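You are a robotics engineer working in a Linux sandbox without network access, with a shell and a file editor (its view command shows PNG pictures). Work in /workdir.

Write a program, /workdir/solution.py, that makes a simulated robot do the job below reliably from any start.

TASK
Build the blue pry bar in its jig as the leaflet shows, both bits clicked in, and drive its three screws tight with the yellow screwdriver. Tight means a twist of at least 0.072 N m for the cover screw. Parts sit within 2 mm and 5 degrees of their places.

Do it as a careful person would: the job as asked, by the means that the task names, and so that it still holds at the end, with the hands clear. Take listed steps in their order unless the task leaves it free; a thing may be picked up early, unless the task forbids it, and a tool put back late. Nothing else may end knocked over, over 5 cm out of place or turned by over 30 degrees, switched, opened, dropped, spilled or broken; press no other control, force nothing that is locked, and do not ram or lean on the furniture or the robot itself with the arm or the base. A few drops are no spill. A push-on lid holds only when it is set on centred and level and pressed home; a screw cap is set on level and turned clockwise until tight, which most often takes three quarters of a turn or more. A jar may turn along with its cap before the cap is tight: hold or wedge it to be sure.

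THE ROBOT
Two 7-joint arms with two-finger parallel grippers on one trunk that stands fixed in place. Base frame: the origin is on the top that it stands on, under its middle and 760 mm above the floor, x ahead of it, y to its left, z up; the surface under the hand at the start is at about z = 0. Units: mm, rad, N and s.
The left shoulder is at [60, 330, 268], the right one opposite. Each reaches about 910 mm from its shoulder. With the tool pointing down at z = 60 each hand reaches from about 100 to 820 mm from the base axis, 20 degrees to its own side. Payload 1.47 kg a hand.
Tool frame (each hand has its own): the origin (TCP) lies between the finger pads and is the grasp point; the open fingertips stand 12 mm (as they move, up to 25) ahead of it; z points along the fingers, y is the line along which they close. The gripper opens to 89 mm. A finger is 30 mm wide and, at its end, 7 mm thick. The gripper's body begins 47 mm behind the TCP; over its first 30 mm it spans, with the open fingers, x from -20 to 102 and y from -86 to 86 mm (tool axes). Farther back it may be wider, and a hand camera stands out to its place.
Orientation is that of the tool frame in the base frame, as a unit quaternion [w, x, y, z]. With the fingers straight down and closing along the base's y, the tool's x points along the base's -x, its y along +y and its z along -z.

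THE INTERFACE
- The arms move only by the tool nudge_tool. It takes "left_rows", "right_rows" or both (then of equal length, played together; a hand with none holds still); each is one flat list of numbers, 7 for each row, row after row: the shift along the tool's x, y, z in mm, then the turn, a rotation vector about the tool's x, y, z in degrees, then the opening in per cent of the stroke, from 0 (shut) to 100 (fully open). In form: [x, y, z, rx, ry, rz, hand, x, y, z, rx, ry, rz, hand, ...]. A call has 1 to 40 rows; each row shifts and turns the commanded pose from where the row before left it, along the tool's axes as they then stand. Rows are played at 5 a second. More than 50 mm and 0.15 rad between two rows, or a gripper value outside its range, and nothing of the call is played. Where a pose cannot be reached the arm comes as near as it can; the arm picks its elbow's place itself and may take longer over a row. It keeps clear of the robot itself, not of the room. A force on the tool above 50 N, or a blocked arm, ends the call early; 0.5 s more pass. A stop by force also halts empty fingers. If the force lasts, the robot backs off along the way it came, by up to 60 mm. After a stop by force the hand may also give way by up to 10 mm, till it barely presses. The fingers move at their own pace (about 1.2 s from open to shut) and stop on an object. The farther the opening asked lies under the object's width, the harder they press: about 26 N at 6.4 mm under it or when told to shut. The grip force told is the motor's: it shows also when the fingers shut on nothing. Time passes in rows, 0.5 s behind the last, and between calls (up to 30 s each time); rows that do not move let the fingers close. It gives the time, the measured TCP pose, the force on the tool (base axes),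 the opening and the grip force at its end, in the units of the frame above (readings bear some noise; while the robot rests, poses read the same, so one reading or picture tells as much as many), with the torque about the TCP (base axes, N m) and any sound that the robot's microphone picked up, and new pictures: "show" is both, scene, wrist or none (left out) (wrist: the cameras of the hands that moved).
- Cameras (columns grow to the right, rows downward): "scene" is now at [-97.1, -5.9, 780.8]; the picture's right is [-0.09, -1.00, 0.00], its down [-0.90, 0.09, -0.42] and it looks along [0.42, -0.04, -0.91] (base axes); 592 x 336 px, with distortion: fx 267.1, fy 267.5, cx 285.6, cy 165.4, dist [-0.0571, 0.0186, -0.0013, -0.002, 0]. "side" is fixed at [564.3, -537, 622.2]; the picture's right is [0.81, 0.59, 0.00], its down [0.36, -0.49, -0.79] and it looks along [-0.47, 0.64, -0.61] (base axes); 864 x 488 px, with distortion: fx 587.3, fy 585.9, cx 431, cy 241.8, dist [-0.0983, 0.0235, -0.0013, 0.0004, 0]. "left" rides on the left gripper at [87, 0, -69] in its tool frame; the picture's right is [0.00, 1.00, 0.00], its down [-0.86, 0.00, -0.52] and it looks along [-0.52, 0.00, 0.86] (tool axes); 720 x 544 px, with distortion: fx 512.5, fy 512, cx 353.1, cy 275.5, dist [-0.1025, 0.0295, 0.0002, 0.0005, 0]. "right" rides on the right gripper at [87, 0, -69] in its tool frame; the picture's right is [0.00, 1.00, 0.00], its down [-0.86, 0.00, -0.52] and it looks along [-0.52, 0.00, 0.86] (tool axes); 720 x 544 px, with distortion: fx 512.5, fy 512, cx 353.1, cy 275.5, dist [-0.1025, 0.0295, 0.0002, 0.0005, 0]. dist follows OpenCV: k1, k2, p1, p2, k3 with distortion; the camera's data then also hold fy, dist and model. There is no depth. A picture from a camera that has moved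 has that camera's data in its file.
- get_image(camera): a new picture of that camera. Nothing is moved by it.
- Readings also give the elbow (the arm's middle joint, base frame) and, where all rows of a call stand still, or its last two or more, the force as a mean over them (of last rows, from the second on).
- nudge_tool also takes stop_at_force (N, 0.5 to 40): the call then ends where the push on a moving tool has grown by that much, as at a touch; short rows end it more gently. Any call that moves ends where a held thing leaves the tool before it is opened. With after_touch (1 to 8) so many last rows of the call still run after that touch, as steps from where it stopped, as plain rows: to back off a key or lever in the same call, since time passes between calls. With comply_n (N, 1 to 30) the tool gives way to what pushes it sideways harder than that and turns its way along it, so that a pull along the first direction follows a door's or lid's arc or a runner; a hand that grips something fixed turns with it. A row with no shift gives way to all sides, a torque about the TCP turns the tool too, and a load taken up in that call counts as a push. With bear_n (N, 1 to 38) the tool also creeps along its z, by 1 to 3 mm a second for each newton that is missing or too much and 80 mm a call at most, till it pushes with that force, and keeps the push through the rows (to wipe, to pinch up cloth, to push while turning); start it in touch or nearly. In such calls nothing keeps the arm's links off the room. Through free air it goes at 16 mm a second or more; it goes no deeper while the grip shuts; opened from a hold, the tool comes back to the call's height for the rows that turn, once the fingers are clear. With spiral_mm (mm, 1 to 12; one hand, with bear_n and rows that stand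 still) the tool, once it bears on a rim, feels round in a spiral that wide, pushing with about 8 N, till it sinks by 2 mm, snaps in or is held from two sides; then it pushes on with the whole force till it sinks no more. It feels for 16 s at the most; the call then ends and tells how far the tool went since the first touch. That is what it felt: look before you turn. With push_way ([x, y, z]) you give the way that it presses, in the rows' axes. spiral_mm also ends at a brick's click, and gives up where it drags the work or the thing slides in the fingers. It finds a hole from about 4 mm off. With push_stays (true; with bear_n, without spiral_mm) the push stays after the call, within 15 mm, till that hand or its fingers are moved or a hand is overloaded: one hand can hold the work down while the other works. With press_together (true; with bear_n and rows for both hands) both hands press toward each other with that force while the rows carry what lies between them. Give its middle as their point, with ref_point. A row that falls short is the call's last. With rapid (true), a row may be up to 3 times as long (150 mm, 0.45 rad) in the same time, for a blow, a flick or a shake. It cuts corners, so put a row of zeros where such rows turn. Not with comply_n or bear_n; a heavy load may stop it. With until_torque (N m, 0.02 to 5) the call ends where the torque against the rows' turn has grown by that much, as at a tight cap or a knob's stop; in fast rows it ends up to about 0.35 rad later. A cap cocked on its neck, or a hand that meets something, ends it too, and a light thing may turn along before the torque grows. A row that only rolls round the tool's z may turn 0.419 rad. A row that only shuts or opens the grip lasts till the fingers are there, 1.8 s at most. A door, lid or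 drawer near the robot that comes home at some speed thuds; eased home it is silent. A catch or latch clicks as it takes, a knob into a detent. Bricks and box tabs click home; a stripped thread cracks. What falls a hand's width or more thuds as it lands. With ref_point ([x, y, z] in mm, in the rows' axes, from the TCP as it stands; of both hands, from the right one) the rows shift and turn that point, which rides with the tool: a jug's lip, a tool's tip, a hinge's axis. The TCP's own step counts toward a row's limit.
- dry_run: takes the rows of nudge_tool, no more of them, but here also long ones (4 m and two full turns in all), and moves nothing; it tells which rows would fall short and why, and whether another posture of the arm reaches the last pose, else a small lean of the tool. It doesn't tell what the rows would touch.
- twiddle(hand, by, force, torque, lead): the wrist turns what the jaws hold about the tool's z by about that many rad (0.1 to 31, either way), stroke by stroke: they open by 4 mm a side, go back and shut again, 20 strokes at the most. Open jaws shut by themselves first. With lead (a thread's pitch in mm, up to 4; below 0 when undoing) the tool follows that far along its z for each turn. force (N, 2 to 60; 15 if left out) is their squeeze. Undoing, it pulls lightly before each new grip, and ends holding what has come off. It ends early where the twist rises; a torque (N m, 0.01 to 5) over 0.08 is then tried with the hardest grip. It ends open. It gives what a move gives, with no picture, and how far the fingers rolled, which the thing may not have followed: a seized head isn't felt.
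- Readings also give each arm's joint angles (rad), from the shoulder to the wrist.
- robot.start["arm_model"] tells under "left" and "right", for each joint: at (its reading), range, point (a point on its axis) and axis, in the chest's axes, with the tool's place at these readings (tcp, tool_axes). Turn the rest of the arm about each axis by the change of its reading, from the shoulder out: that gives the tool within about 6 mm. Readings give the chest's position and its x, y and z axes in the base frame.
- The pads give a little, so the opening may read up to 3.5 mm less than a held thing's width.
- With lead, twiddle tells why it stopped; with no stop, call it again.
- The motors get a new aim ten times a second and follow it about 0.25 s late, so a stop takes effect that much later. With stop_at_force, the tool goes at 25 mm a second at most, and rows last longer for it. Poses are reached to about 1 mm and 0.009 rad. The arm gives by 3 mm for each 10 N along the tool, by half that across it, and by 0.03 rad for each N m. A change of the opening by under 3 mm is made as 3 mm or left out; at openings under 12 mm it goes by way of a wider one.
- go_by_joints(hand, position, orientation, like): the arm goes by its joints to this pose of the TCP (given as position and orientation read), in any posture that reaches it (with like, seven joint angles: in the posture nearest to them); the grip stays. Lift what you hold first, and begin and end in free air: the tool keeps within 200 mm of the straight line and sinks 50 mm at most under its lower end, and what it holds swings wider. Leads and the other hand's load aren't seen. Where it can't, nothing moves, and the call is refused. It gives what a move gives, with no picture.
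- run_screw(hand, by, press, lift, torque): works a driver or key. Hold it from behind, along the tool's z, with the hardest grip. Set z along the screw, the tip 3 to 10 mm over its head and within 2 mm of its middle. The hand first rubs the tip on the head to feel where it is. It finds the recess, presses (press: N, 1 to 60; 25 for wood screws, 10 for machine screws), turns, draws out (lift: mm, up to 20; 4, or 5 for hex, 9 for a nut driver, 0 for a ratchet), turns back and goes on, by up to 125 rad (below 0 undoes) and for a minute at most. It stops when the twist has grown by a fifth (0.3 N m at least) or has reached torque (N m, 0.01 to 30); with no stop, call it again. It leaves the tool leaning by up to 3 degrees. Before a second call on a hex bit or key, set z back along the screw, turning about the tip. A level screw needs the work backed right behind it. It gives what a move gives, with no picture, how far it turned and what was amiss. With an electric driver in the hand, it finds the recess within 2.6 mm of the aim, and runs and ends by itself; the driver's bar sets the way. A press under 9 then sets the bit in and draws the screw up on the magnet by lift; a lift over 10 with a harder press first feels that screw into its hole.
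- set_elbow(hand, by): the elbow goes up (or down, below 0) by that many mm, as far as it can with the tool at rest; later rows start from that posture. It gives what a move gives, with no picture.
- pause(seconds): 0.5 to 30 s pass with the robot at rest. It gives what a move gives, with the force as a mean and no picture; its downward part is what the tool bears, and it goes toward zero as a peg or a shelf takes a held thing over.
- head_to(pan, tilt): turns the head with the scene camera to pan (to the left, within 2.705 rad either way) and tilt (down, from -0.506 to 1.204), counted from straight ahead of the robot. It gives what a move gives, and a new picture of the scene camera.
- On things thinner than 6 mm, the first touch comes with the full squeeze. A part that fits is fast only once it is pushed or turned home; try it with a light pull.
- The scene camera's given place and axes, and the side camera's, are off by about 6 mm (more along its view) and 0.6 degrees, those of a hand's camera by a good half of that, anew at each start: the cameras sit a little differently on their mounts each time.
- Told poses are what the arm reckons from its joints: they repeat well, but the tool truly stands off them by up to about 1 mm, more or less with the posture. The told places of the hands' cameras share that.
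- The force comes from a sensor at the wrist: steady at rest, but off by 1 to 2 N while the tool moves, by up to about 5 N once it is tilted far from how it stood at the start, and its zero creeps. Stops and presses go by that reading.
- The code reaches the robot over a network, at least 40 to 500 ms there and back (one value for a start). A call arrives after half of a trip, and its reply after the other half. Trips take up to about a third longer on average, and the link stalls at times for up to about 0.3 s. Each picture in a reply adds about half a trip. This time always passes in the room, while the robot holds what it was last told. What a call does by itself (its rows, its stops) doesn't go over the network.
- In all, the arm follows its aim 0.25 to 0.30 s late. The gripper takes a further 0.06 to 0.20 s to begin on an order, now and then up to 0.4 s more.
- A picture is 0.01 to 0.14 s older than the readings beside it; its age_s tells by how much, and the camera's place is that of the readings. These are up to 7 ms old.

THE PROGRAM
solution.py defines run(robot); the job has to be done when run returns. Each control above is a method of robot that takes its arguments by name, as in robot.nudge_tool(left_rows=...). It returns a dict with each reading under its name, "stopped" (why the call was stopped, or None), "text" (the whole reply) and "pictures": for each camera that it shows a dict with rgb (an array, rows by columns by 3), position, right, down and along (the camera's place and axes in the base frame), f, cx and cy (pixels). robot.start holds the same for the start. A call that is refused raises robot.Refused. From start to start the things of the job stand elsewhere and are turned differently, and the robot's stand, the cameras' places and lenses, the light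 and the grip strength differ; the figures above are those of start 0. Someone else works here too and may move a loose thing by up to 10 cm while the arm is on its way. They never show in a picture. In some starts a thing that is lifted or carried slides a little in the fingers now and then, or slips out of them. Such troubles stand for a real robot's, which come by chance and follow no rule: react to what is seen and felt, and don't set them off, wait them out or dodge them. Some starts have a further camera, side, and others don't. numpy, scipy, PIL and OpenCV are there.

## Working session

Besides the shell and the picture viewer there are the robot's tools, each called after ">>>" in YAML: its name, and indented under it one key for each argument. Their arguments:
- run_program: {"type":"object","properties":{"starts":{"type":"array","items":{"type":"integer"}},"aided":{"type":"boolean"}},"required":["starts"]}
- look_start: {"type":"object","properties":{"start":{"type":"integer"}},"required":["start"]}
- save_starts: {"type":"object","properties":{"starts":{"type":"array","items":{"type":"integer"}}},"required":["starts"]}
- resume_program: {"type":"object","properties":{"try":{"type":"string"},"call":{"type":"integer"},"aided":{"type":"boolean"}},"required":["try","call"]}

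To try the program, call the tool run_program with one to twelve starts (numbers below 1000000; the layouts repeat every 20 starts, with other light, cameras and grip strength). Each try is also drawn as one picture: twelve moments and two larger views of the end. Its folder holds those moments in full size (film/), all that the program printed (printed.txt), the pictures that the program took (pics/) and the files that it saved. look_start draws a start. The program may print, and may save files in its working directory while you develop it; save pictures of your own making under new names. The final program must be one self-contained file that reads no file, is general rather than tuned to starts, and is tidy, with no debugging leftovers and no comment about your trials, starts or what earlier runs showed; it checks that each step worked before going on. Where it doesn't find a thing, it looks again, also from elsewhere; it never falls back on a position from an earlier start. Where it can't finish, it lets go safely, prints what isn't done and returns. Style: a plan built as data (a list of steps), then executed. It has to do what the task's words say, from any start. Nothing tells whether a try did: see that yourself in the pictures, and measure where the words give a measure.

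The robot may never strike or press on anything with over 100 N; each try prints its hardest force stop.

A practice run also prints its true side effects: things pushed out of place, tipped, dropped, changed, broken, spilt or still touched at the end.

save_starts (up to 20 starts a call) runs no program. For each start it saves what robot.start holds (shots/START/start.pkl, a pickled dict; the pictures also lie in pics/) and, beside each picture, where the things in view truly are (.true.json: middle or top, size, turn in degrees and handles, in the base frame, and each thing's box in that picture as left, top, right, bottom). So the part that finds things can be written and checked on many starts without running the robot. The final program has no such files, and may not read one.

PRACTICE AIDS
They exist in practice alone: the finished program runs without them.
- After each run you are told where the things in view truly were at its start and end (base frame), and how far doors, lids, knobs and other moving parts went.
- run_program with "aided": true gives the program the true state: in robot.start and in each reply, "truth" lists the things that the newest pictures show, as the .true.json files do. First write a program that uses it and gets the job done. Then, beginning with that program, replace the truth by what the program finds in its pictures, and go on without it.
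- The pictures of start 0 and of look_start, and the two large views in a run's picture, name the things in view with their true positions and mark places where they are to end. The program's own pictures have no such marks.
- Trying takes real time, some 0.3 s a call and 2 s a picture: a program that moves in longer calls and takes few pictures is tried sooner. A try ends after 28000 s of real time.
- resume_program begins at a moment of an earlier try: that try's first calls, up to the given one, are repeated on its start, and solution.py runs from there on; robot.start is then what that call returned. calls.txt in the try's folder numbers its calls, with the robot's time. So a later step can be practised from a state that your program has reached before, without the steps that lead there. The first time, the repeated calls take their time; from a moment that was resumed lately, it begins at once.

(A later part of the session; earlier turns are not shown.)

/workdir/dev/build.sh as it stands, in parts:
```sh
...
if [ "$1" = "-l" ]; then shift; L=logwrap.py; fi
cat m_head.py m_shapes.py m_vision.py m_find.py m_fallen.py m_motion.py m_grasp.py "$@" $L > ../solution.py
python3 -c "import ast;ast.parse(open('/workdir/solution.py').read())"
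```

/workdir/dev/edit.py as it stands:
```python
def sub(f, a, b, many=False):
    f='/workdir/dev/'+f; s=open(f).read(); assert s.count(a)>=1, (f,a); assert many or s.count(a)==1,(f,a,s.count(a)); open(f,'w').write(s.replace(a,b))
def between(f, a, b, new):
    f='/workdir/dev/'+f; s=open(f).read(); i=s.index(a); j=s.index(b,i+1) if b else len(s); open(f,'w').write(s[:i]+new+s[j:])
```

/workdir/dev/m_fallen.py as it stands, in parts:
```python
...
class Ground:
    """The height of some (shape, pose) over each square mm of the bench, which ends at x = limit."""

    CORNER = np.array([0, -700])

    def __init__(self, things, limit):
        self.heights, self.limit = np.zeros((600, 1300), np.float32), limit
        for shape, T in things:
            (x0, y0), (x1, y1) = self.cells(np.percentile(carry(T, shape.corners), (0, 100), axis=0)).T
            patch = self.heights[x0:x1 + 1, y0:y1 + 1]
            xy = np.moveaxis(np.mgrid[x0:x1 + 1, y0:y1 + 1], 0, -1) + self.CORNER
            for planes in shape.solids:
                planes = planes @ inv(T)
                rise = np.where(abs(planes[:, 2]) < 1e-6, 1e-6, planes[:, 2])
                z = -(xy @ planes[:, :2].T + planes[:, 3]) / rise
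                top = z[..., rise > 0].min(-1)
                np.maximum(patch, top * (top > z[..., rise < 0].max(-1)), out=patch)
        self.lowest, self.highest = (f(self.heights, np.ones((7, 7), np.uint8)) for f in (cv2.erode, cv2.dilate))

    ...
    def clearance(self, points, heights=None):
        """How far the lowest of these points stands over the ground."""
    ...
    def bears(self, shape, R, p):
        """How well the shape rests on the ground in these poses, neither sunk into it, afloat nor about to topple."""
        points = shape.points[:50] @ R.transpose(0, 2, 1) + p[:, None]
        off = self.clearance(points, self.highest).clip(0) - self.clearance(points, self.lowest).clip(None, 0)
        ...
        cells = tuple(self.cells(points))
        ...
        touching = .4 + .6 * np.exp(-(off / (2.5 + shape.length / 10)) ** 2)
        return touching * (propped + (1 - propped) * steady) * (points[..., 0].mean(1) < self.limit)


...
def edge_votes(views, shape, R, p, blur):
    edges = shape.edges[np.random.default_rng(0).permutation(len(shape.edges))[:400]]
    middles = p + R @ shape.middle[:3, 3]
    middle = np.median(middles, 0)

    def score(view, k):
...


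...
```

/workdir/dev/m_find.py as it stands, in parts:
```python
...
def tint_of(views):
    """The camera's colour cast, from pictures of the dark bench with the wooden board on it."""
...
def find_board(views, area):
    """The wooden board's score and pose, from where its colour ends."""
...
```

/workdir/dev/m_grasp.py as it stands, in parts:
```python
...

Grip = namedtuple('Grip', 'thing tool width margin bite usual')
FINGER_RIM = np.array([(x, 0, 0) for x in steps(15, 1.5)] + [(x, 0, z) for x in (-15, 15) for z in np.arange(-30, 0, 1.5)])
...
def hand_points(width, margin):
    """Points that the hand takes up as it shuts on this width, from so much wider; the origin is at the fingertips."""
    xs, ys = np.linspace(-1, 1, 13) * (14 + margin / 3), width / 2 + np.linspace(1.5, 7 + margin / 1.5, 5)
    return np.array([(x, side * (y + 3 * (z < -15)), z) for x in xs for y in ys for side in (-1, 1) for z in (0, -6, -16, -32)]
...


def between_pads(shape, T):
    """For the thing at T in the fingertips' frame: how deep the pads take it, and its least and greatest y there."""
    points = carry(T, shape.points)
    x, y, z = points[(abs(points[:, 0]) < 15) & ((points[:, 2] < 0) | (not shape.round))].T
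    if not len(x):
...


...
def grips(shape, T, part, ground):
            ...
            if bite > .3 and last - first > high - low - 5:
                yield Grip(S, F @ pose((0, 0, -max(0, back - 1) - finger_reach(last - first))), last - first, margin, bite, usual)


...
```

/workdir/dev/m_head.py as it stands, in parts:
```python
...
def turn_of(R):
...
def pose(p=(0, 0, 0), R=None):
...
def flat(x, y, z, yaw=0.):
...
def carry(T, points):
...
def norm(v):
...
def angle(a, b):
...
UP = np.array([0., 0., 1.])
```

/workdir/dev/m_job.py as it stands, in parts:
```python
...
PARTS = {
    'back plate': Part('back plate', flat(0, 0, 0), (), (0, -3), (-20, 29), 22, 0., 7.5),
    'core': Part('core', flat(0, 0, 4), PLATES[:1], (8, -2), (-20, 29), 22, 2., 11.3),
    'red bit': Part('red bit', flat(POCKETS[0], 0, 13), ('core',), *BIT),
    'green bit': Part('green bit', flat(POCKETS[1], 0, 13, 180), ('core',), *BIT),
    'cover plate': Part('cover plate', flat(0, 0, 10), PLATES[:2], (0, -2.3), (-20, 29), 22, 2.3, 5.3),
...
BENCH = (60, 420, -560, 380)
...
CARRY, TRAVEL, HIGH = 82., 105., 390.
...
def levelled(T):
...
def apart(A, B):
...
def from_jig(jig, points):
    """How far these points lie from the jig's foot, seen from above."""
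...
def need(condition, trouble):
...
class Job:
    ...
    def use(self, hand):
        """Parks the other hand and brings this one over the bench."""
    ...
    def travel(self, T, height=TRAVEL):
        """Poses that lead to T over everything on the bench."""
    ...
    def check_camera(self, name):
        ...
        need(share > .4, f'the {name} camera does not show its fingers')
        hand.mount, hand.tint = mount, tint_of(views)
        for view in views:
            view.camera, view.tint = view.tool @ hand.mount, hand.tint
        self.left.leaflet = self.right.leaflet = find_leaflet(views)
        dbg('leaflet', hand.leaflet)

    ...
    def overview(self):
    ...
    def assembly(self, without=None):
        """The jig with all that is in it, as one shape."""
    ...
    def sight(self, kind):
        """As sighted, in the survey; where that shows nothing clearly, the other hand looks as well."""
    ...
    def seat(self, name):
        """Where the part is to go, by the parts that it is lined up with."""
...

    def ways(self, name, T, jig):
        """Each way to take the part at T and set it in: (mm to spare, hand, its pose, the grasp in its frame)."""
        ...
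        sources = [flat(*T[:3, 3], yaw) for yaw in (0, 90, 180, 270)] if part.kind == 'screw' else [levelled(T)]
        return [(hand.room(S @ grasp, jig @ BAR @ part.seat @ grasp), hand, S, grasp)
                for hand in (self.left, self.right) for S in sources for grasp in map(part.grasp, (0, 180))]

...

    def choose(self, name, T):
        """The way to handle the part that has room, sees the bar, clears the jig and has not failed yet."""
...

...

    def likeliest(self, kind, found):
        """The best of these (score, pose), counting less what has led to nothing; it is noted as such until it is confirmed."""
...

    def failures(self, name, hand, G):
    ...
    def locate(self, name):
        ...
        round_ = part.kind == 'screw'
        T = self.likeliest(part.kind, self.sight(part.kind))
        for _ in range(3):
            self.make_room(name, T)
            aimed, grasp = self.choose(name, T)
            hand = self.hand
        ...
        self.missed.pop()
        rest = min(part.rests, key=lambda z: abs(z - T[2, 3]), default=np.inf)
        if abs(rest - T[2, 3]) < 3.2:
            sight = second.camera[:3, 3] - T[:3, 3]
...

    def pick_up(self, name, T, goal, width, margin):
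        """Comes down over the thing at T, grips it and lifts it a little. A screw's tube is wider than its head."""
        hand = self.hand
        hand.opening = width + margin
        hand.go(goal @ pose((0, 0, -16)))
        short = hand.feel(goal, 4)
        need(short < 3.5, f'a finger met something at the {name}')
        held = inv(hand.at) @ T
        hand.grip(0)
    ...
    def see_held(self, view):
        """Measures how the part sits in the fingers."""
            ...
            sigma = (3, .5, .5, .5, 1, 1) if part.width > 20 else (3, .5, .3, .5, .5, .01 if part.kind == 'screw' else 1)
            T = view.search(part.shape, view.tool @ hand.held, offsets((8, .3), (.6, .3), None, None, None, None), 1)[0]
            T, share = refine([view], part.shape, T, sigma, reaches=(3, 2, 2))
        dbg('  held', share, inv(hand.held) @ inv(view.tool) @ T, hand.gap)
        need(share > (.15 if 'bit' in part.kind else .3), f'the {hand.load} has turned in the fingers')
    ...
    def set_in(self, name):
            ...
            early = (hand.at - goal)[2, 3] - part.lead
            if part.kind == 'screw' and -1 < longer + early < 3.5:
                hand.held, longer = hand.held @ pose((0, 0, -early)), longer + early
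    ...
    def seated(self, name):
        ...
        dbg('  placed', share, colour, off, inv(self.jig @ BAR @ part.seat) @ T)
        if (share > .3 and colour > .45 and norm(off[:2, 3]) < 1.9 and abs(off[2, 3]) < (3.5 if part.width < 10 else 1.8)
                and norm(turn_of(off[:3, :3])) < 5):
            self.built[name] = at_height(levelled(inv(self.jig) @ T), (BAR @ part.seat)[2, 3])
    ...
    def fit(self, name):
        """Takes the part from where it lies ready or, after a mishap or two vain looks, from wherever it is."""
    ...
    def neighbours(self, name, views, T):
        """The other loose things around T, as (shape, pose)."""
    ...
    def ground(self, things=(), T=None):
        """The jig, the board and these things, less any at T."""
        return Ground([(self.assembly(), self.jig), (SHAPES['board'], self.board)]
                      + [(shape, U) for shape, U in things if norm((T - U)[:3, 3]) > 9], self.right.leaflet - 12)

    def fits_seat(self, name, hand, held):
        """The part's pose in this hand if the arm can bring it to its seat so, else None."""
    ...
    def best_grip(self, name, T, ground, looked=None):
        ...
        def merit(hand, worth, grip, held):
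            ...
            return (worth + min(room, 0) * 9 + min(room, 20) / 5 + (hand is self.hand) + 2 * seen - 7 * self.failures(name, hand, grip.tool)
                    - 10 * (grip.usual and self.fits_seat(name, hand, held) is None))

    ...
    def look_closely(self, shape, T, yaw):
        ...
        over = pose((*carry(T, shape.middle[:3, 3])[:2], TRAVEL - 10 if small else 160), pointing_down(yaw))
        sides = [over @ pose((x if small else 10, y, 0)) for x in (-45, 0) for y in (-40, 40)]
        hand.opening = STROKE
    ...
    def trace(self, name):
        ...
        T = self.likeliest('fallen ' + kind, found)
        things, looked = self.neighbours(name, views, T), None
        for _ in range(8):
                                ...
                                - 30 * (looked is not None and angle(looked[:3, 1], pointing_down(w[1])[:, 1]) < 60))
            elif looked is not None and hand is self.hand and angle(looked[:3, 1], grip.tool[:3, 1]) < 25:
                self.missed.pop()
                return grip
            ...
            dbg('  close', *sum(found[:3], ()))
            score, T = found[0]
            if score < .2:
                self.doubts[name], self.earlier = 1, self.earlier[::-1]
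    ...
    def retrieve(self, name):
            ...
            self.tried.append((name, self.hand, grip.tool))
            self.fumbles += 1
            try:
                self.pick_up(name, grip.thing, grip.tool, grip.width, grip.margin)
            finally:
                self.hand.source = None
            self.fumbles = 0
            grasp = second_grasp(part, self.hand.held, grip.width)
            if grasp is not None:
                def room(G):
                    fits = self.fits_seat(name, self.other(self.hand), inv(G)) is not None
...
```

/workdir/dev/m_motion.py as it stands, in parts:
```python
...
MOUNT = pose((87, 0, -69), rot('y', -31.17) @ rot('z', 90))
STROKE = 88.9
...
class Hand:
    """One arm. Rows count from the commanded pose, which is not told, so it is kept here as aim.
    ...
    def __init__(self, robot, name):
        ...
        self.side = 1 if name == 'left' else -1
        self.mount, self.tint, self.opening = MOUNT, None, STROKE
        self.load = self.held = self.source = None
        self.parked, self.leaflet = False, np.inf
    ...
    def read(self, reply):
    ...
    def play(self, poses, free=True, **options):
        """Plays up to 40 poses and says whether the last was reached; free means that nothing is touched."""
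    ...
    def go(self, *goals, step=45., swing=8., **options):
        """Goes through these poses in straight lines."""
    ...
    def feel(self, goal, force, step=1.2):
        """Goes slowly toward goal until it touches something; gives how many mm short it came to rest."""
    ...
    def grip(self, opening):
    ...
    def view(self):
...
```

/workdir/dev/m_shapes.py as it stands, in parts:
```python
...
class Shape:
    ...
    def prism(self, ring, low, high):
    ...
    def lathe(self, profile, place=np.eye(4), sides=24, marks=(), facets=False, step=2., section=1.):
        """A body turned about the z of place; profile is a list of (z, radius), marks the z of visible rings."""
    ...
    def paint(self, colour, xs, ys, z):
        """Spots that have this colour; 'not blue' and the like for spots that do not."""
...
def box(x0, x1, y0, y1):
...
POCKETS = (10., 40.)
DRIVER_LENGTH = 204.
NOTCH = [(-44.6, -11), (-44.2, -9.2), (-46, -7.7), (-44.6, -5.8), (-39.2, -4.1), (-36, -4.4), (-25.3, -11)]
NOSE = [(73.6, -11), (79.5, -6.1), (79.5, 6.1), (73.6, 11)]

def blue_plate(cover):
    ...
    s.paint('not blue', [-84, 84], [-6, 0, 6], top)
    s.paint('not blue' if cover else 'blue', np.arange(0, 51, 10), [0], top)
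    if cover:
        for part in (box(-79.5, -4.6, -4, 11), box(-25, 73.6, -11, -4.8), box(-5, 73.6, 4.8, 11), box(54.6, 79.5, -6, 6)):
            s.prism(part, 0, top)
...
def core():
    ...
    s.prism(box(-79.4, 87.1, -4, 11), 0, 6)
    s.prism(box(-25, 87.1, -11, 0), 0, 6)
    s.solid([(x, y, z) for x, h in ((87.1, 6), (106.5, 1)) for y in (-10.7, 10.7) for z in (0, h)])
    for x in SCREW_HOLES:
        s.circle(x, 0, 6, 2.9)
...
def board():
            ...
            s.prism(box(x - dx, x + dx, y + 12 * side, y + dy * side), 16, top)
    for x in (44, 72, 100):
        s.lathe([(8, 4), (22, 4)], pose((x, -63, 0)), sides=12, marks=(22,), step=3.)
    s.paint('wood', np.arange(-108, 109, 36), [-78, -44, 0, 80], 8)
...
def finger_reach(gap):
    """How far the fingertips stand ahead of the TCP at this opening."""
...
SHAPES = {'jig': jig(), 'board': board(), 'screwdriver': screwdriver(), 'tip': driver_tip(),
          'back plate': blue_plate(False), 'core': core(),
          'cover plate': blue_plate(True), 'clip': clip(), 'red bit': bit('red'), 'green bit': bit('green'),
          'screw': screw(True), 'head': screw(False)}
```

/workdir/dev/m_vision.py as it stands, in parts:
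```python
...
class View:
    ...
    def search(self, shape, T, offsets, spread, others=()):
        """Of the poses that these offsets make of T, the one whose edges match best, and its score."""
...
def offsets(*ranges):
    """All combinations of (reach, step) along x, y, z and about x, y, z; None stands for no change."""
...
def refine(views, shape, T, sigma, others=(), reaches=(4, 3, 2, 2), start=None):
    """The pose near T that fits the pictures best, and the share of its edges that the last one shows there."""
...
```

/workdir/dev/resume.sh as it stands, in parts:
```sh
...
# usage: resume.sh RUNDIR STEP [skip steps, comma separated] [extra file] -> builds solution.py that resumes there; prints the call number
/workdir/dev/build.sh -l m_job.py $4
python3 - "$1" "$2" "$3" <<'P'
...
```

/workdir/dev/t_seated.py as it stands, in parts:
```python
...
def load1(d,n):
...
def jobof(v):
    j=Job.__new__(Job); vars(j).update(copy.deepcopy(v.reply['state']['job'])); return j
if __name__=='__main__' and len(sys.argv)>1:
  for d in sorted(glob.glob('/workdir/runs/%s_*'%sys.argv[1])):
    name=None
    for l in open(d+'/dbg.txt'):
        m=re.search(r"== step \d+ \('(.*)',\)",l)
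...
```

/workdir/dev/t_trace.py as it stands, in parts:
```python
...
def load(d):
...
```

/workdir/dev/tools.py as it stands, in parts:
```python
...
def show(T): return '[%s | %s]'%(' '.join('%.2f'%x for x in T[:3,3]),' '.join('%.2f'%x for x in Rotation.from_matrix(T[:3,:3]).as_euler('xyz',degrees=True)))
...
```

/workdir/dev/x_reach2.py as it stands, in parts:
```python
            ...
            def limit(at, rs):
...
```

```bash
cd /workdir; cat > /tmp/e1.py <<'E'
exec(open('/workdir/dev/edit.py').read())
# (f) rear piece of the plates
sub('m_shapes.py', """    s.paint('not blue' if cover else 'blue', np.arange(0, 51, 10), [0], top)
""", """    s.paint('not blue' if cover else 'blue', np.arange(0, 51, 10), [0], top)
    s.prism(box(-79.5, -45, -11, 0), 0, top)
""")
sub('m_shapes.py', """    s.prism(box(-25, 87.1, -11, 0), 0, 6)
""", """    s.prism(box(-25, 87.1, -11, 0), 0, 6)
    s.prism(box(-79.4, -45, -11, 0), 0, 6)
""")
sub('m_shapes.py', """    for x in (44, 72, 100):
        s.lathe([(8, 4), (22, 4)], pose((x, -63, 0)), sides=12, marks=(22,), step=3.)""", """    for tube in TUBES:
        s.lathe([(8, 4), (22, 4)], pose(tube), sides=12, marks=(22,), step=3.)""")
sub('m_shapes.py', """DRIVER_LENGTH = 204.
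""", """DRIVER_LENGTH = 204.
TUBES = [(x, -63, 0) for x in (44, 72, 100)]
""")
# (h) finger profile
between('m_grasp.py', "    xs, ys = np.linspace(-1, 1, 13)", "\n\ndef between_pads", """    xs = np.linspace(-1, 1, 13) * (14 + margin / 3)
    profile = [(y, z) for z, thick in ((0, 7), (-8, 13.5), (-20, 13.5), (-36, 30)) for y in np.linspace(1.5, thick + margin / 1.5, 7)]
    return np.array([(x, side * (width / 2 + y), z) for x in xs for y, z in profile for side in (-1, 1)]
                    + [(x, y, -66) for x in range(-20, 105, 10) for y in range(-85, 86, 10)])
""")
# (c) grounded grips
sub('m_grasp.py', "'thing tool width margin bite usual')", "'thing tool width margin bite usual grounded')")
sub('m_grasp.py', """                yield Grip(S, F @ pose((0, 0, -max(0, back - 1) - finger_reach(last - first))), last - first, margin, bite, usual)""",
"""                tool = F @ pose((0, 0, -max(0, back - 1) - finger_reach(last - first)))
                yield Grip(S, tool, last - first, margin, bite, usual, back > 0 and bite < 3)""")
sub('m_job.py', '''    def pick_up(self, name, T, goal, width, margin):
        """Comes down over the thing at T, grips it and lifts it a little. A screw's tube is wider than its head."""
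        hand = self.hand
        hand.opening = width + margin
        hand.go(goal @ pose((0, 0, -16)))
        short = hand.feel(goal, 4)
        need(short < 3.5, f'a finger met something at the {name}')
''', '''    def pick_up(self, name, T, goal, width, margin, grounded=False):
        """Comes down over the thing at T, grips it and lifts it a little. A screw's tube is wider than its head.

        For a grounded grip, the fingertips bear lightly on what the thing lies on.
        """
        hand = self.hand
        hand.opening = width + margin
        hand.go(goal @ pose((0, 0, -16)))
        short = hand.feel(goal @ pose((0, 0, 1.5 * grounded)), 4) - 1.5 * grounded
        need(short < 3.5, f'a finger met something at the {name}')
        if grounded:
            hand.play([hand.at @ pose((0, 0, 1.8))] * 2, False)
''')
# (g)
sub('m_job.py', """            self.fumbles += 1
            try:
                self.pick_up(name, grip.thing, grip.tool, grip.width, grip.margin)
            finally:
                self.hand.source = None
            self.fumbles = 0
            grasp = second_grasp""", """            self.fumbles += 1
            self.hand.opening = grip.width + grip.margin
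            self.hand.go(*self.travel(grip.tool @ pose((0, 0, -45)), CARRY))
            try:
                self.pick_up(name, grip.thing, grip.tool, grip.width, grip.margin, grip.grounded)
            finally:
                self.hand.source = None
            self.fumbles = 0
            grasp = second_grasp""")
# (i)
sub('m_job.py', "sides = [over @ pose((x if small else 10, y, 0)) for x in (-45, 0) for y in (-40, 40)]", "sides = [over @ pose((x, y, 0)) for x in ((-45, 0) if small else (10, 50)) for y in (-40, 40)]")
sub('m_job.py', "            elif looked is not None and hand is self.hand and angle(looked[:3, 1], grip.tool[:3, 1]) < 25:\n",
 "            elif looked is not None and hand is self.hand and angle(looked[:3, 1], grip.tool[:3, 1]) < 25 and centred:\n")
sub('m_job.py', "            score, T = found[0]\n", "            score, centred, T = found[0][0], apart(found[0][1] @ shape.middle, T @ shape.middle) < 25, found[0][1]\n")
sub('m_job.py', "things, looked = self.neighbours(name, views, T), None", "things, looked, centred = self.neighbours(name, views, T), None, False")
# (k)
sub('m_motion.py', "        self.mount, self.tint, self.opening = MOUNT, None, STROKE\n", "        self.mount, self.tint, self.glare, self.opening = MOUNT, None, 0., STROKE\n")
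sub('m_job.py', "        hand.mount, hand.tint = mount, tint_of(views)\n", "        hand.mount, hand.tint = mount, tint_of(views)\n        hand.glare = np.mean([view.rgb.min(2) > 250 for view in views])\n")
sub('m_job.py', "dbg('leaflet', hand.leaflet)", "dbg('leaflet', hand.leaflet, 'glare', hand.glare)")
sub('m_job.py', "- 10 * (grip.usual and self.fits_seat(name, hand, held) is None))", "- 10 * (grip.usual and self.fits_seat(name, hand, held) is None) - 30 * hand.glare)")
# (b)
between('m_job.py', "    def ways(self, name, T, jig):", "        return [(hand.room(S @ grasp", '''    def ways(self, name, T, jig, step=90):
        """Each way to take the part at T and set it in: (mm to spare, hand, its pose, the grasp in its frame)."""
        part = PARTS[name]
        sources = [flat(*T[:3, 3], yaw) for yaw in range(0, 360, step)] if part.kind == 'screw' else [levelled(T)]
''')
between('m_job.py', "    def choose(self, name, T):", "    def likeliest", '''    def stands_free(self, name, T):
        """Whether the part at T is a screw outside the board's tubes."""
        return PARTS[name].kind == 'screw' and norm((carry(self.board, TUBES) - T[:3, 3])[:, :2]).min() > 10

    def choose(self, name, T):
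        """The way to handle the part that has room, sees the bar, clears what is near and has not failed yet."""
        part, ground = PARTS[name], self.stands_free(name, T) and self.ground()

        def merit(way):
            room, hand, S, grasp = way
            inward = -(part.seat @ grasp)[0, 0] * part.seat[0, 3] / 10
            tips = carry(S @ grasp, [(x, y, 25) for x in (-15, 15) for y in (-17, 17)])
            twist = abs(hand.twist(self.seat(name) @ grasp))
            blocked = sum(ground.clearance(carry(S @ grasp, hand_points(round(part.width), margin) + 25 * UP)) < 0
                          for margin in (0, 4, 8, 12, 16, 20)) if ground else 0
            return (min(room, 25) + 8 * (hand is self.hand) + inward + 2 * min(from_jig(self.jig, tips).min(), 6)
                    - twist / 20 - 5 * blocked - 60 * hand.glare - 9 * self.failures(name, hand, S @ grasp))

        _, hand, S, grasp = max(self.ways(name, T, self.jig, 15 if ground else 90), key=merit)
        self.use(hand)
        return S, grasp

''')
sub('m_job.py', """        T = self.likeliest(part.kind, self.sight(part.kind))
        for _ in range(3):""", """        T = self.likeliest(part.kind, self.sight(part.kind))
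        if round_:
            self.board = find_board(self.overview(), BENCH)[1]
        for _ in range(3):""")
sub('m_job.py', "        rest = min(part.rests, key=lambda z: abs(z - T[2, 3]), default=np.inf)\n", "        rest = min((0, 8) if self.stands_free(name, T) else part.rests, key=lambda z: abs(z - T[2, 3]), default=np.inf)\n")
# (d)
sub('m_job.py', """        if (share > .3 and colour > .45 and norm(off[:2, 3]) < 1.9 and abs(off[2, 3]) < (3.5 if part.width < 10 else 1.8)
                and norm(turn_of(off[:3, :3])) < 5):""", """        if (share > (.57 if part.kind == 'screw' else .3) and colour > .62 and norm(off[:2, 3]) < 1.9
                and abs(off[2, 3]) < (3.5 if part.width < 10 else 1.8) and norm(turn_of(off[:3, :3])) < 5):""")
# (e)
sub('m_fallen.py', '''    """The height of some (shape, pose) over each square mm of the bench, which ends at x = limit."""''', '''    """The height of some (shape, pose) over each square mm of the bench, which ends at x = limit.

    taken are points at which no loose thing can have its middle.
    """''')
sub('m_fallen.py', """    def __init__(self, things, limit):
        self.heights, self.limit = np.zeros((600, 1300), np.float32), limit""", """    def __init__(self, things, limit, taken=()):
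        self.heights, self.limit, self.taken = np.zeros((600, 1300), np.float32), limit, taken""")
sub('m_fallen.py', """        return touching * (propped + (1 - propped) * steady) * (points[..., 0].mean(1) < self.limit)""",
"""        middles = p + R @ shape.middle[:3, 3]
        free = np.all([middles[:, 0] < self.limit, *(norm(middles - point) > 6 for point in self.taken)], 0)
        return touching * (propped + (1 - propped) * steady) * free""")
sub('m_job.py', """        return Ground([(self.assembly(), self.jig), (SHAPES['board'], self.board)]
                      + [(shape, U) for shape, U in things if norm((T - U)[:3, 3]) > 9], self.right.leaflet - 12)""",
"""        taken = [carry(self.jig @ U, (0, 0, z)) for name, U in self.built.items() if 'screw' in name for z in (6, 12)]
        return Ground([(self.assembly(), self.jig), (SHAPES['board'], self.board)]
                      + [(shape, U) for shape, U in things if norm((T - U)[:3, 3]) > 9], self.right.leaflet - 12, taken)""")
# (a)
sub('m_job.py', """            T = view.search(part.shape, view.tool @ hand.held, offsets((8, .3), (.6, .3), None, None, None, None), 1)[0]
            T, share = refine([view], part.shape, T, sigma, reaches=(3, 2, 2))
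""", """            slides = offsets((8, .3), (.6, .3), None, None, (6, 1.5) if part.width > 20 else None, None)
            fits = []
            for sunk in range(1 if part.kind == 'screw' else 8):
                start = view.search(part.shape, view.tool @ hand.held @ pose((0, 0, -sunk)), slides, 1)[0]
                T, share = refine([view], part.shape, start, sigma, reaches=(3, 2, 2))
                fits.append((share - .012 * sunk - .05 * (sunk > 0), T))
            share, T = max(fits, key=lambda fit: fit[0])
""")
sub('m_job.py', "            if part.kind == 'screw' and -1 < longer + early < 3.5:", "            if part.width < 10 and -1 < longer + early < 3.5:")
E
python3 /tmp/e1.py && cat > dev/t_held.py <<'E'
exec(open('/workdir/dev/t_seated.py').read().split("if __name__")[0])
def dbg(*a): print('   now',*[show(x) if isinstance(x,np.ndarray) else '%.2f'%x for x in a[1:3]],end='')
for d in sorted(sum((glob.glob('/workdir/runs/%s*'%a) for a in sys.argv[1:]),[])):
    for l in open(d+'/dbg.txt'):
        if ' held ' in l[:12]:
            n=int(l.split()[0][1:]); v=load1(d,n); st=v.reply['state']; j=jobof(v)
            h=Hand.__new__(Hand); vars(h).update(st['hands'][v.hand]); h.gap=v.gap; j.hand=h
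            if PARTS[h.load].width<10: continue
            print(d[-3:],h.load[:5],l.strip()[:60].replace('-0.0','0').replace('0.0','0'),end='')
            t=time.process_time()
            try: j.see_held(v)
            except Trouble as e: print(e,end='')
            print(' %.1fs'%(time.process_time()-t))
E
OMP_NUM_THREADS=1 timeout 500 python3 -u dev/t_held.py 033 2>&1 | cut -c1-150
```

```text
132 back  #59   held 0.84 [-0.9 -0.1 -0.1|0 0 -0.3] 22.00   now 0.84 [-0.89 -0.11 -0.10 | -0.02 -0.03 -0.31] 0.4s
132 core #73   held 0.77 [0.1 -0.1 0.3|0 0 -0.2] 22.00   now 0.77 [0.14 -0.05 0.34 | -0.03 0.03 -0.21] 0.4s
132 cover #127   held 0.75 [-0.4 -0.1 -0.1|0 -0.3 -0.5] 22.00   now 0.79 [-1.17 -0.08 -0.83 | -0.01 -0.21 -0.53] 0.4s
132 clip #175   held 0.68 [0.4 0.1 0.1|0 -0.2 0.1] 10.80   now 0.68 [0.39 0.06 0.06 | 0.00 -0.22 0.07] 0.1s
133 back  #44   held 0.73 [0.1 0 -0.2|0 0.2 -0.2] 22.10   now 0.73 [0.06 0.01 -0.21 | 0.03 0.18 -0.16] 0.4s
133 core #81   held 0.68 [0.9 -0.3 -0.2|0 0.3 0] 22.40   now 0.68 [0.92 -0.27 -0.22 | 0.02 0.29 0.01] 0.4s
133 cover #216   held 0.75 [0.4 0 -0.2|0 -0.3 -0.1] 22.10   now 0.75 [0.41 -0.02 -0.18 | -0.00 -0.27 -0.09] 0.4s
133 clip #230   held 0.65 [0.2 0.1 0|0 0 -0.2] 11.20   now 0.65 [0.16 0.06 0.00 | -0.00 -0.03 -0.17] 0.1s
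134 back  #25   held 0.75 [0.1 -0.1 0.1|0 -0.8 -0.1] 22.10   now 0.80 [0.49 -0.09 0.05 | -0.00 -1.78 -0.14] 0.4s
134 back  #28   held 0.82 [0.1 0 0.1|0 -0.4 0] 22.10   now 0.82 [0.14 0.01 0.10 | -0.05 -0.40 0.02] 0.4s
134 back  #31   held 0.82 [0.2 0 0|0 -0.2 0] 22.10   now 0.82 [0.15 0.02 -0.02 | -0.01 -0.22 0.00] 0.4s
134 back  #34   held 0.81 [0 0 0|0 0 0] 22.10   now 0.81 [0.02 0.00 -0.04 | -0.01 -0.04 -0.01] 0.4s
134 back  #37   held 0.80 [0.1 0 0|0 0.1 0] 22.10   now 0.80 [0.05 0.01 -0.02 | -0.02 0.10 -0.02] 0.4s
134 back  #40   held 0.83 [0 0 0|0 0 0] 22.10   now 0.83 [-0.02 -0.01 -0.01 | -0.02 -0.00 0.00] 0.4s
134 core #54   held 0.73 [0.2 -0.1 0.1|0 -0.4 0.1] 22.10   now 0.73 [0.16 -0.09 0.12 | 0.01 -0.42 0.09] 0.4s
134 core #57   held 0.72 [-0.1 0 0|0 -0.2 0] 22.10   now 0.72 [-0.08 -0.01 -0.00 | -0.01 -0.20 -0.00] 0.4s
134 clip #177   held 0.70 [0.2 -0.3 0|0 0 -0.3] 10.90   now 0.70 [0.16 -0.32 -0.01 | 0.02 0.03 -0.30] 0.1s
135 back  #36   held 0.71 [0.4 0 0|0 -0.3 -0.3] 22.10   now 0.79 [1.43 -0.08 -1.12 | 0.01 -1.24 -0.24] 0.4s
135 core #50   held 0.45 [-4.2 0.6 -0.1|0 0.8 -0.1] 22.10   now 0.62 [0.20 -0.04 -5.10 | -0.02 -1.62 0.22] 0.4s
135 core #53   held 0.33 [-3.4 -0.1 0|0 0.2 0.3] 22.10   now 0.60 [4.67 -0.68 -4.96 | 0.00 0.03 0.34] 0.4s
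135 core #56   held 0.37 [4.3 -0.1 -0.1|0 0.2 0] 22.10   now 0.62 [7.15 -0.61 -4.08 | 0.02 -0.10 0.04] 0.4s
135 core #59   held 0.34 [-0.4 -0.8 -0.1|0 0.1 -0.1] 22.10   now 0.64 [3.29 -0.58 -4.22 | 0.01 -0.15 0.02] 0.4s
137 back  #44   held 0.68 [0.5 0 -0.2|0 -0.2 0.4] 22.10   now 0.68 [0.54 0.04 -0.19 | -0.01 -0.20 0.44] 0.4s
137 core #63   held 0.67 [0 -0.2 0.1|0 -0.2 0.1] 22.10   now 0.67 [0.01 -0.24 0.10 | 0.03 -0.24 0.08] 0.4s
137 cover #161   held 0.70 [0.1 0 -0.2|0 0 0] 22.10   now 0.70 [0.08 -0.04 -0.19 | 0.04 -0.03 0.00] 0.4s
137 clip #175   held 0.56 [0.6 0 0|0 -0.1 -0.1] 11.20   now 0.57 [-0.43 0.08 -1.00 | -0.04 0.04 0.14] 0.1s
```

```bash
cd /workdir; cat > /tmp/e2.py <<'E'
exec(open('/workdir/dev/edit.py').read())
sub('m_job.py', "for sunk in range(1 if part.kind == 'screw' else 8):", "for sunk in (0,) if part.kind == 'screw' else (0, 2, 3, 4, 5, 6, 7):")
sub('m_job.py', "fits.append((share - .012 * sunk - .05 * (sunk > 0), T))", "fits.append((share - .13 * (sunk > 0), T))")
E
python3 /tmp/e2.py; OMP_NUM_THREADS=1 timeout 500 python3 -u dev/t_held.py 033 029 028 2>&1 | awk '{print}' | cut -c1-150 | python3 -c "
import sys,re
for l in sys.stdin:
    m=re.search(r'now [\d.]+ \[(\S+) (\S+) (\S+)',l)
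    if not m or abs(float(m.group(3)))>.6: print(l.rstrip())
"; grep -n "DROP" runs/033_*/dbg.txt | cut -c1-110; grep -n "rummaged\| close " runs/033_start13[23567]/dbg.txt | grep -v screw | cut -c6-200 | head -50
```

```text
t93 back  #16   held 0.59 [-0.1 -0.2 -0.2|0 -0.3 0.1] 22.00   now 0.69 [1.01 -0.14 -2.87 | -0.05 -0.06 0.26] 0.4s
t93 back  #19   held 0.65 [0.1 0.1 -0.4|0 -0.1 0] 22.00   now 0.68 [1.18 0.03 -2.77 | -0.04 -0.04 0.13] 0.4s
135 core #50   held 0.45 [-4.2 0.6 -0.1|0 0.8 -0.1] 22.10   now 0.60 [0.20 -0.04 -5.10 | -0.02 -1.62 0.22] 0.4s
135 core #53   held 0.33 [-3.4 -0.1 0|0 0.2 0.3] 22.10   now 0.59 [5.91 -0.69 -5.69 | -0.01 0.23 0.31] 0.4s
135 core #56   held 0.37 [4.3 -0.1 -0.1|0 0.2 0] 22.10   now 0.59 [8.13 -0.69 -4.93 | -0.01 -0.04 0.01] 0.4s
135 core #59   held 0.34 [-0.4 -0.8 -0.1|0 0.1 -0.1] 22.10   now 0.61 [3.29 -0.58 -4.22 | 0.01 -0.15 0.02] 0.4s
runs/033_start132/dbg.txt:101:#140 DROP clip [219.9, -159.6, 90.0]
runs/033_start132/dbg.txt:130:#198 DROP rear screw [221.9, -152.2, 92.6]
runs/033_start132/dbg.txt:153:#246 DROP middle screw [204.3, -152.4, 89.8]
runs/033_start133/dbg.txt:17:#25 DROP back plate [237.9, 32.7, 82.0]
runs/033_start133/dbg.txt:39:#62 DROP core [260.6, 2.8, 82.0]
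runs/033_start133/dbg.txt:62:#99 DROP red bit [223.5, -60.1, 85.2]
runs/033_start133/dbg.txt:162:#248 DROP rear screw [235.4, -70.8, 92.1]
runs/033_start133/dbg.txt:187:#282 DROP front screw [232.3, -183.8, 92.7]
runs/033_start134/dbg.txt:84:#90 DROP green bit [241.9, -115.3, 85.8]
runs/033_start134/dbg.txt:119:#159 DROP cover plate [253.1, -160.9, 86.5]
runs/033_start134/dbg.txt:200:#357 DROP rear screw [264.6, -17.9, 190.2]
runs/033_start137/dbg.txt:17:#25 DROP back plate [240.3, -70.8, 82.0]
runs/033_start137/dbg.txt:144:#212 DROP middle screw [233.6, -162.2, 92.3]
033_start132/dbg.txt:106:#150 clip rummaged 0.40 [215.7 -127.0 13.0|173.2 -44.9 -95.2] 0.37 [215.1 -127.9 10.6|-7.5 -42.1 -95.7] 0.37 [216.0 -128.2 11.3|3.9 -47.5 -94.0] 0.35 [214.5 -134.2 17.1|1
033_start132/dbg.txt:108:#153   close 0.48 [218.1 -125.8 13.1|2.6 -45.4 -95.6] 0.38 [218.3 -124.7 14.1|175.6 -46.4 -94.5] 0.37 [218.3 -124.8 14.0|176.5 -45.5 -94.7]
033_start132/dbg.txt:111:#166 clip rummaged 0.49 [219.6 26.7 6.9|-2.1 1.0 -90.7] 0.49 [219.7 26.6 6.8|1.5 0.1 -90.4] 0.48 [219.7 26.6 7.2|3.6 1.4 -89.8] 0.43 [219.5 26.5 10.6|-174.7 -7.8 -91.0]
033_start132/dbg.txt:113:#169   close 0.53 [221.7 28.5 7.4|0.2 1.1 -91.1] 0.51 [221.7 28.5 7.8|4.4 0.1 -90.8] 0.47 [221.4 28.5 7.6|1.5 1.3 -92.2]
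033_start132/dbg.txt:137:#217   close 0.57 [221.1 -148.4 35.5|0.2 -0.9 -65.4] 0.56 [221.1 -148.5 35.7|-0.7 -1.5 -36.5] 0.56 [221.1 -148.4 35.5|-0.3 -0.9 -33.3]
033_start132/dbg.txt:160:#269   close 0.37 [203.7 -138.0 26.1|-78.2 9.3 -177.2] 0.36 [227.0 -161.4 52.6|-175.5 3.6 -59.8] 0.35 [227.4 -161.1 53.4|-177.4 2.3 -54.3]
033_start132/dbg.txt:169:#299   close 0.32 [227.0 -160.4 53.6|-179.4 -0.3 116.8] 0.31 [227.6 -160.2 53.9|-177.5 -1.6 140.0] 0.30 [230.7 -160.1 48.8|-167.6 33.2 30.4]
033_start132/dbg.txt:178:#329   close 0.52 [203.1 -151.6 16.8|-0.2 0.9 -2.3] 0.38 [227.4 -161.1 53.1|-179.1 1.8 35.3] 0.34 [204.9 -150.1 20.3|1.7 -0.8 2.7]
033_start132/dbg.txt:180:#332   close 0.48 [203.7 -150.7 15.7|0.7 1.3 -111.7] 0.47 [203.7 -150.8 15.8|0.8 1.1 -109.0] 0.34 [201.2 -149.7 30.8|179.7 -0.5 -17.4]
033_start132/dbg.txt:188:#361   close 0.38 [227.8 -160.0 53.6|-177.7 -3.8 -168.7] 0.37 [227.1 -160.1 53.9|-177.4 -0.4 -174.5] 0.33 [226.6 -173.0 38.6|25.8 -79.9 -117.4]
033_start132/dbg.txt:197:#391   close 0.51 [204.3 -151.8 16.7|-0.4 -1.1 -20.1] 0.50 [203.8 -152.0 16.7|-1.4 1.1 3.2] 0.41 [204.3 -152.1 15.3|0.2 -3.1 -112.5]
033_start132/dbg.txt:205:#420   close 0.49 [203.7 -151.7 17.1|-0.3 -0.9 -30.6] 0.39 [226.9 -160.4 51.9|178.2 0.7 0.9] 0.38 [204.8 -150.5 19.6|-0.0 1.0 -128.5]
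033_start132/dbg.txt:207:#423   close 0.51 [203.9 -151.9 16.2|0.7 -0.2 109.9] 0.51 [203.9 -152.0 16.3|0.6 0.5 60.0] 0.51 [203.9 -152.0 16.2|0.8 0.4 89.7]
033_start133/dbg.txt:22:#35 back plate rummaged 0.58 [239.6 46.7 14.3|3.9 11.8 -86.6] 0.57 [239.6 46.9 13.7|5.0 4.9 -87.2] 0.50 [239.3 46.5 17.5|-175.0 4.9 -87.2] 0.44 [238.0 44.1 26.6|-151.5 10.
033_start133/dbg.txt:24:#38   close 0.57 [237.8 45.7 15.0|-6.8 7.2 -86.9] 0.53 [237.7 46.1 16.4|-14.1 7.5 -86.9] 0.46 [238.7 45.6 20.2|165.8 7.4 -86.9]
033_start133/dbg.txt:44:#72 core rummaged 0.54 [262.8 25.9 18.4|-0.6 2.0 -87.3] 0.47 [262.9 25.7 24.2|179.4 2.1 -87.3] 0.43 [198.0 -133.1 21.5|92.6 -0.7 89.7] 0.42 [261.7 25.1 34.1|-176.6 6.9 -86
033_start133/dbg.txt:46:#75   close 0.64 [261.5 26.9 17.2|-4.9 1.0 -87.4] 0.60 [261.2 26.8 17.6|-9.6 1.3 -87.4] 0.50 [262.1 26.8 23.1|174.2 1.0 -87.4]
033_start133/dbg.txt:67:#109 red bit rummaged 0.58 [194.1 -52.4 3.3|-77.6 0.0 58.0] 0.58 [194.2 -52.4 3.3|-79.3 -1.1 57.2] 0.54 [193.7 -52.1 3.4|-63.0 0.2 60.3] 0.53 [194.0 -52.1 4.0|-68.3 -2.4 5
033_start133/dbg.txt:69:#112   close 0.46 [191.7 -52.5 3.4|-69.8 -0.4 58.7] 0.46 [192.0 -52.6 3.3|-75.7 -1.0 58.0] 0.45 [191.7 -52.4 3.5|-63.9 -1.3 57.1]
033_start133/dbg.txt:75:#122 red bit rummaged 0.59 [193.7 -52.5 4.2|-72.8 -0.4 57.8] 0.57 [193.7 -52.6 3.8|92.3 -0.2 60.9] 0.57 [193.7 -52.5 4.0|-72.1 0.6 57.5] 0.53 [193.3 -52.1 4.1|-63.3 -1.9 5
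033_start133/dbg.txt:77:#125   close 0.56 [191.5 -51.6 3.8|-68.3 0.5 60.8] 0.56 [191.8 -51.8 3.9|-68.8 0.9 59.3] 0.55 [191.6 -51.6 4.1|-72.4 -1.1 60.7]
033_start133/dbg.txt:80:#138 red bit rummaged 0.49 [253.9 119.6 11.7|88.8 0.8 -88.1] 0.48 [254.5 119.6 11.1|32.2 -0.8 -83.6] 0.48 [254.4 125.8 11.9|-151.2 0.3 85.4] 0.47 [254.4 119.6 11.9|37.8 -0
033_start133/dbg.txt:82:#141   close 0.41 [254.0 120.1 11.8|46.0 -0.9 -87.7] 0.40 [254.2 120.2 11.8|44.7 -1.2 -85.9] 0.38 [254.1 126.2 11.9|-163.1 0.3 89.8]
033_start133/dbg.txt:95:#162 red bit rummaged 0.54 [235.4 -149.0 35.2|-29.4 -0.0 -99.2] 0.54 [236.9 -149.2 34.7|94.8 0.6 -90.2] 0.53 [235.4 -149.1 34.6|-32.3 0.1 -96.5] 0.53 [236.1 -143.0 34.8|14
033_start133/dbg.txt:97:#165   close 0.36 [235.9 -148.3 35.6|-32.9 -1.3 -85.0] 0.35 [235.5 -148.9 37.1|-33.9 -1.2 -92.4] 0.35 [234.6 -141.7 34.6|164.8 0.8 91.1]
033_start133/dbg.txt:194:#300   close 0.37 [235.9 -70.4 53.4|179.7 -1.2 -166.8] 0.31 [237.4 -70.8 50.5|-179.6 -2.5 -174.1] 0.30 [236.9 -69.2 54.9|-177.4 -3.8 -165.9]
033_start133/dbg.txt:203:#320   close 0.34 [235.3 -70.2 53.3|-179.3 0.7 178.1] 0.30 [236.0 -69.3 55.0|-177.8 1.0 159.2] 0.29 [235.2 -71.5 51.7|-177.6 0.1 -136.7]
033_start133/dbg.txt:212:#340   close 0.37 [236.3 -125.7 49.1|-180.0 1.3 93.2] 0.36 [235.0 -123.0 52.1|-173.7 2.4 -169.5] 0.36 [235.4 -123.6 53.5|178.2 0.0 15.2]
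033_start133/dbg.txt:221:#361   close 0.39 [236.5 -143.2 34.3|51.1 75.0 -40.4] 0.37 [235.6 -124.2 52.7|-178.6 -1.4 59.1] 0.33 [234.0 -143.4 31.7|62.7 67.2 -20.9]
033_start133/dbg.txt:230:#381   close 0.36 [235.2 -124.8 52.0|-176.7 2.8 -47.8] 0.34 [234.3 -123.7 49.0|-178.3 -1.0 54.4] 0.30 [235.2 -125.7 54.9|-178.4 -2.8 -3.8]
033_start133/dbg.txt:239:#401   close 0.35 [235.4 -124.3 51.9|-176.9 -0.7 9.7] 0.30 [236.7 -126.2 53.9|-177.6 7.8 -45.5] 0.28 [236.5 -127.3 50.3|-164.3 -12.6 49.2]
033_start133/dbg.txt:248:#421   close 0.38 [235.4 -69.5 53.0|175.8 2.4 47.8] 0.37 [235.5 -69.9 54.5|-179.7 -0.6 -138.5] 0.32 [234.9 -66.5 51.3|-160.4 -5.6 -152.8]
033_start135/dbg.txt:54:#72 core rummaged 0.43 [321.7 -91.3 30.2|106.5 9.4 -87.2] 0.41 [321.8 35.7 51.1|107.8 21.2 -83.6] 0.39 [180.5 -143.8 41.1|177.1 9.7 -88.5] 0.39 [158.2 -149.3 37.0|-98.6 5.
033_start135/dbg.txt:56:#75   close 0.26 [216.8 -129.9 31.0|149.6 -5.1 -86.6] 0.25 [215.3 -126.3 28.4|149.3 -2.8 -88.0] 0.25 [218.0 -148.1 28.1|-106.1 0.9 -90.2]
033_start135/dbg.txt:62:#86 core rummaged 0.54 [132.9 -144.1 8.5|162.3 2.1 -89.1] 0.43 [212.0 -145.0 35.6|-175.6 1.6 90.2] 0.42 [211.6 -149.5 30.8|-176.1 -3.4 89.8] 0.38 [216.9 -118.8 34.8|-94.7 
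033_start135/dbg.txt:64:#89   close 0.44 [131.3 -143.3 9.4|166.7 1.0 -88.7] 0.40 [131.7 -147.6 12.9|-171.1 -3.8 91.1] 0.39 [131.8 -147.0 11.0|166.4 1.4 -88.8]
033_start135/dbg.txt:70:#100 core rummaged 0.55 [131.8 -144.1 7.1|168.7 0.3 -88.4] 0.49 [132.6 -147.0 10.2|166.0 2.7 -88.9] 0.37 [132.4 -160.2 7.3|-168.9 -0.5 91.6] 0.35 [152.3 -163.4 35.3|99.1 1
033_start135/dbg.txt:72:#103   close 0.54 [131.7 -143.4 7.9|167.7 0.2 -88.4] 0.43 [132.0 -146.5 9.1|167.7 1.8 -88.7] 0.41 [132.4 -169.7 7.9|-168.1 -0.1 91.6]
033_start135/dbg.txt:78:#114 core rummaged 0.53 [132.8 -143.6 9.8|166.5 -2.7 -87.7] 0.40 [215.6 -129.9 29.2|-92.6 1.3 -89.9] 0.39 [215.8 -129.6 31.9|-92.6 -1.1 -89.8] 0.35 [151.5 -150.8 26.0|102.
033_start135/dbg.txt:80:#123   close 0.48 [132.3 -144.4 8.8|165.6 -1.2 -88.2] 0.39 [132.5 -149.0 8.7|-164.9 -0.2 91.5] 0.38 [132.8 -159.8 9.2|-165.6 1.4 91.8]
033_start135/dbg.txt:86:#134 core rummaged 0.44 [134.3 -145.3 9.0|167.4 2.0 -88.9] 0.41 [135.4 -146.9 13.7|164.0 4.0 -89.4] 0.34 [154.1 -160.3 33.7|100.9 1.8 90.5] 0.33 [152.5 -160.3 25.8|101.1 3
033_start135/dbg.txt:88:#137   close 0.41 [132.8 -171.5 8.2|165.7 1.2 -88.7] 0.37 [166.7 -127.3 21.5|173.8 -0.9 -89.9] 0.36 [156.2 -162.8 27.5|96.9 1.5 90.1]
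033_start135/dbg.txt:94:#148 core rummaged 0.42 [133.4 -144.9 9.5|164.0 1.0 -88.6] 0.42 [132.9 -145.9 5.9|161.6 0.8 -88.6] 0.38 [324.2 1.9 31.7|-108.8 -19.0 96.4] 0.37 [153.5 -185.0 45.1|96.7 -12
033_start135/dbg.txt:96:#157   close 0.53 [130.9 -143.5 6.6|172.2 -0.8 -88.3] 0.48 [131.1 -148.6 6.8|-172.8 0.6 91.7] 0.41 [130.5 -131.7 6.4|173.0 -0.7 -88.3]
033_start135/dbg.txt:100:#165   close 0.44 [133.3 -155.4 11.7|154.8 2.8 -90.7] 0.29 [150.1 -224.5 22.5|-108.5 -5.9 -87.7] 0.26 [154.5 -138.7 35.5|-109.2 11.3 -93.8]
033_start135/dbg.txt:102:#168   close 0.45 [130.4 -156.5 7.5|179.9 0.2 -89.5] 0.37 [130.0 -161.6 7.4|174.6 -0.5 90.6] 0.36 [165.7 -80.4 21.0|-179.0 -0.5 -89.9]
033_start135/dbg.txt:108:#179 core rummaged 0.43 [134.2 -156.6 13.5|161.5 3.5 -90.5] 0.42 [211.6 -133.3 32.3|-175.7 -1.2 90.1] 0.37 [216.6 -109.1 33.7|-94.6 3.5 -90.1] 0.36 [216.4 -113.1 31.1|-94
033_start135/dbg.txt:110:#188   close 0.36 [158.3 -142.2 27.3|-110.2 0.4 -90.1] 0.34 [129.5 -155.7 6.3|158.9 1.3 -89.9] 0.33 [146.1 -129.6 11.4|-109.5 0.8 -90.2]
033_start135/dbg.txt:114:#196   close 0.33 [209.8 -156.7 23.7|-174.4 -1.9 89.9] 0.31 [215.0 -157.5 25.7|-95.8 2.9 -90.2] 0.31 [214.8 -146.6 23.5|-96.0 1.3 -90.0]
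033_start135/dbg.txt:118:#204   close 0.31 [165.6 -135.9 31.3|-128.9 -1.5 -88.9] 0.25 [151.1 -138.8 22.4|124.3 0.1 90.1] 0.25 [171.4 -153.1 48.6|129.0 22.6 107.8]
```

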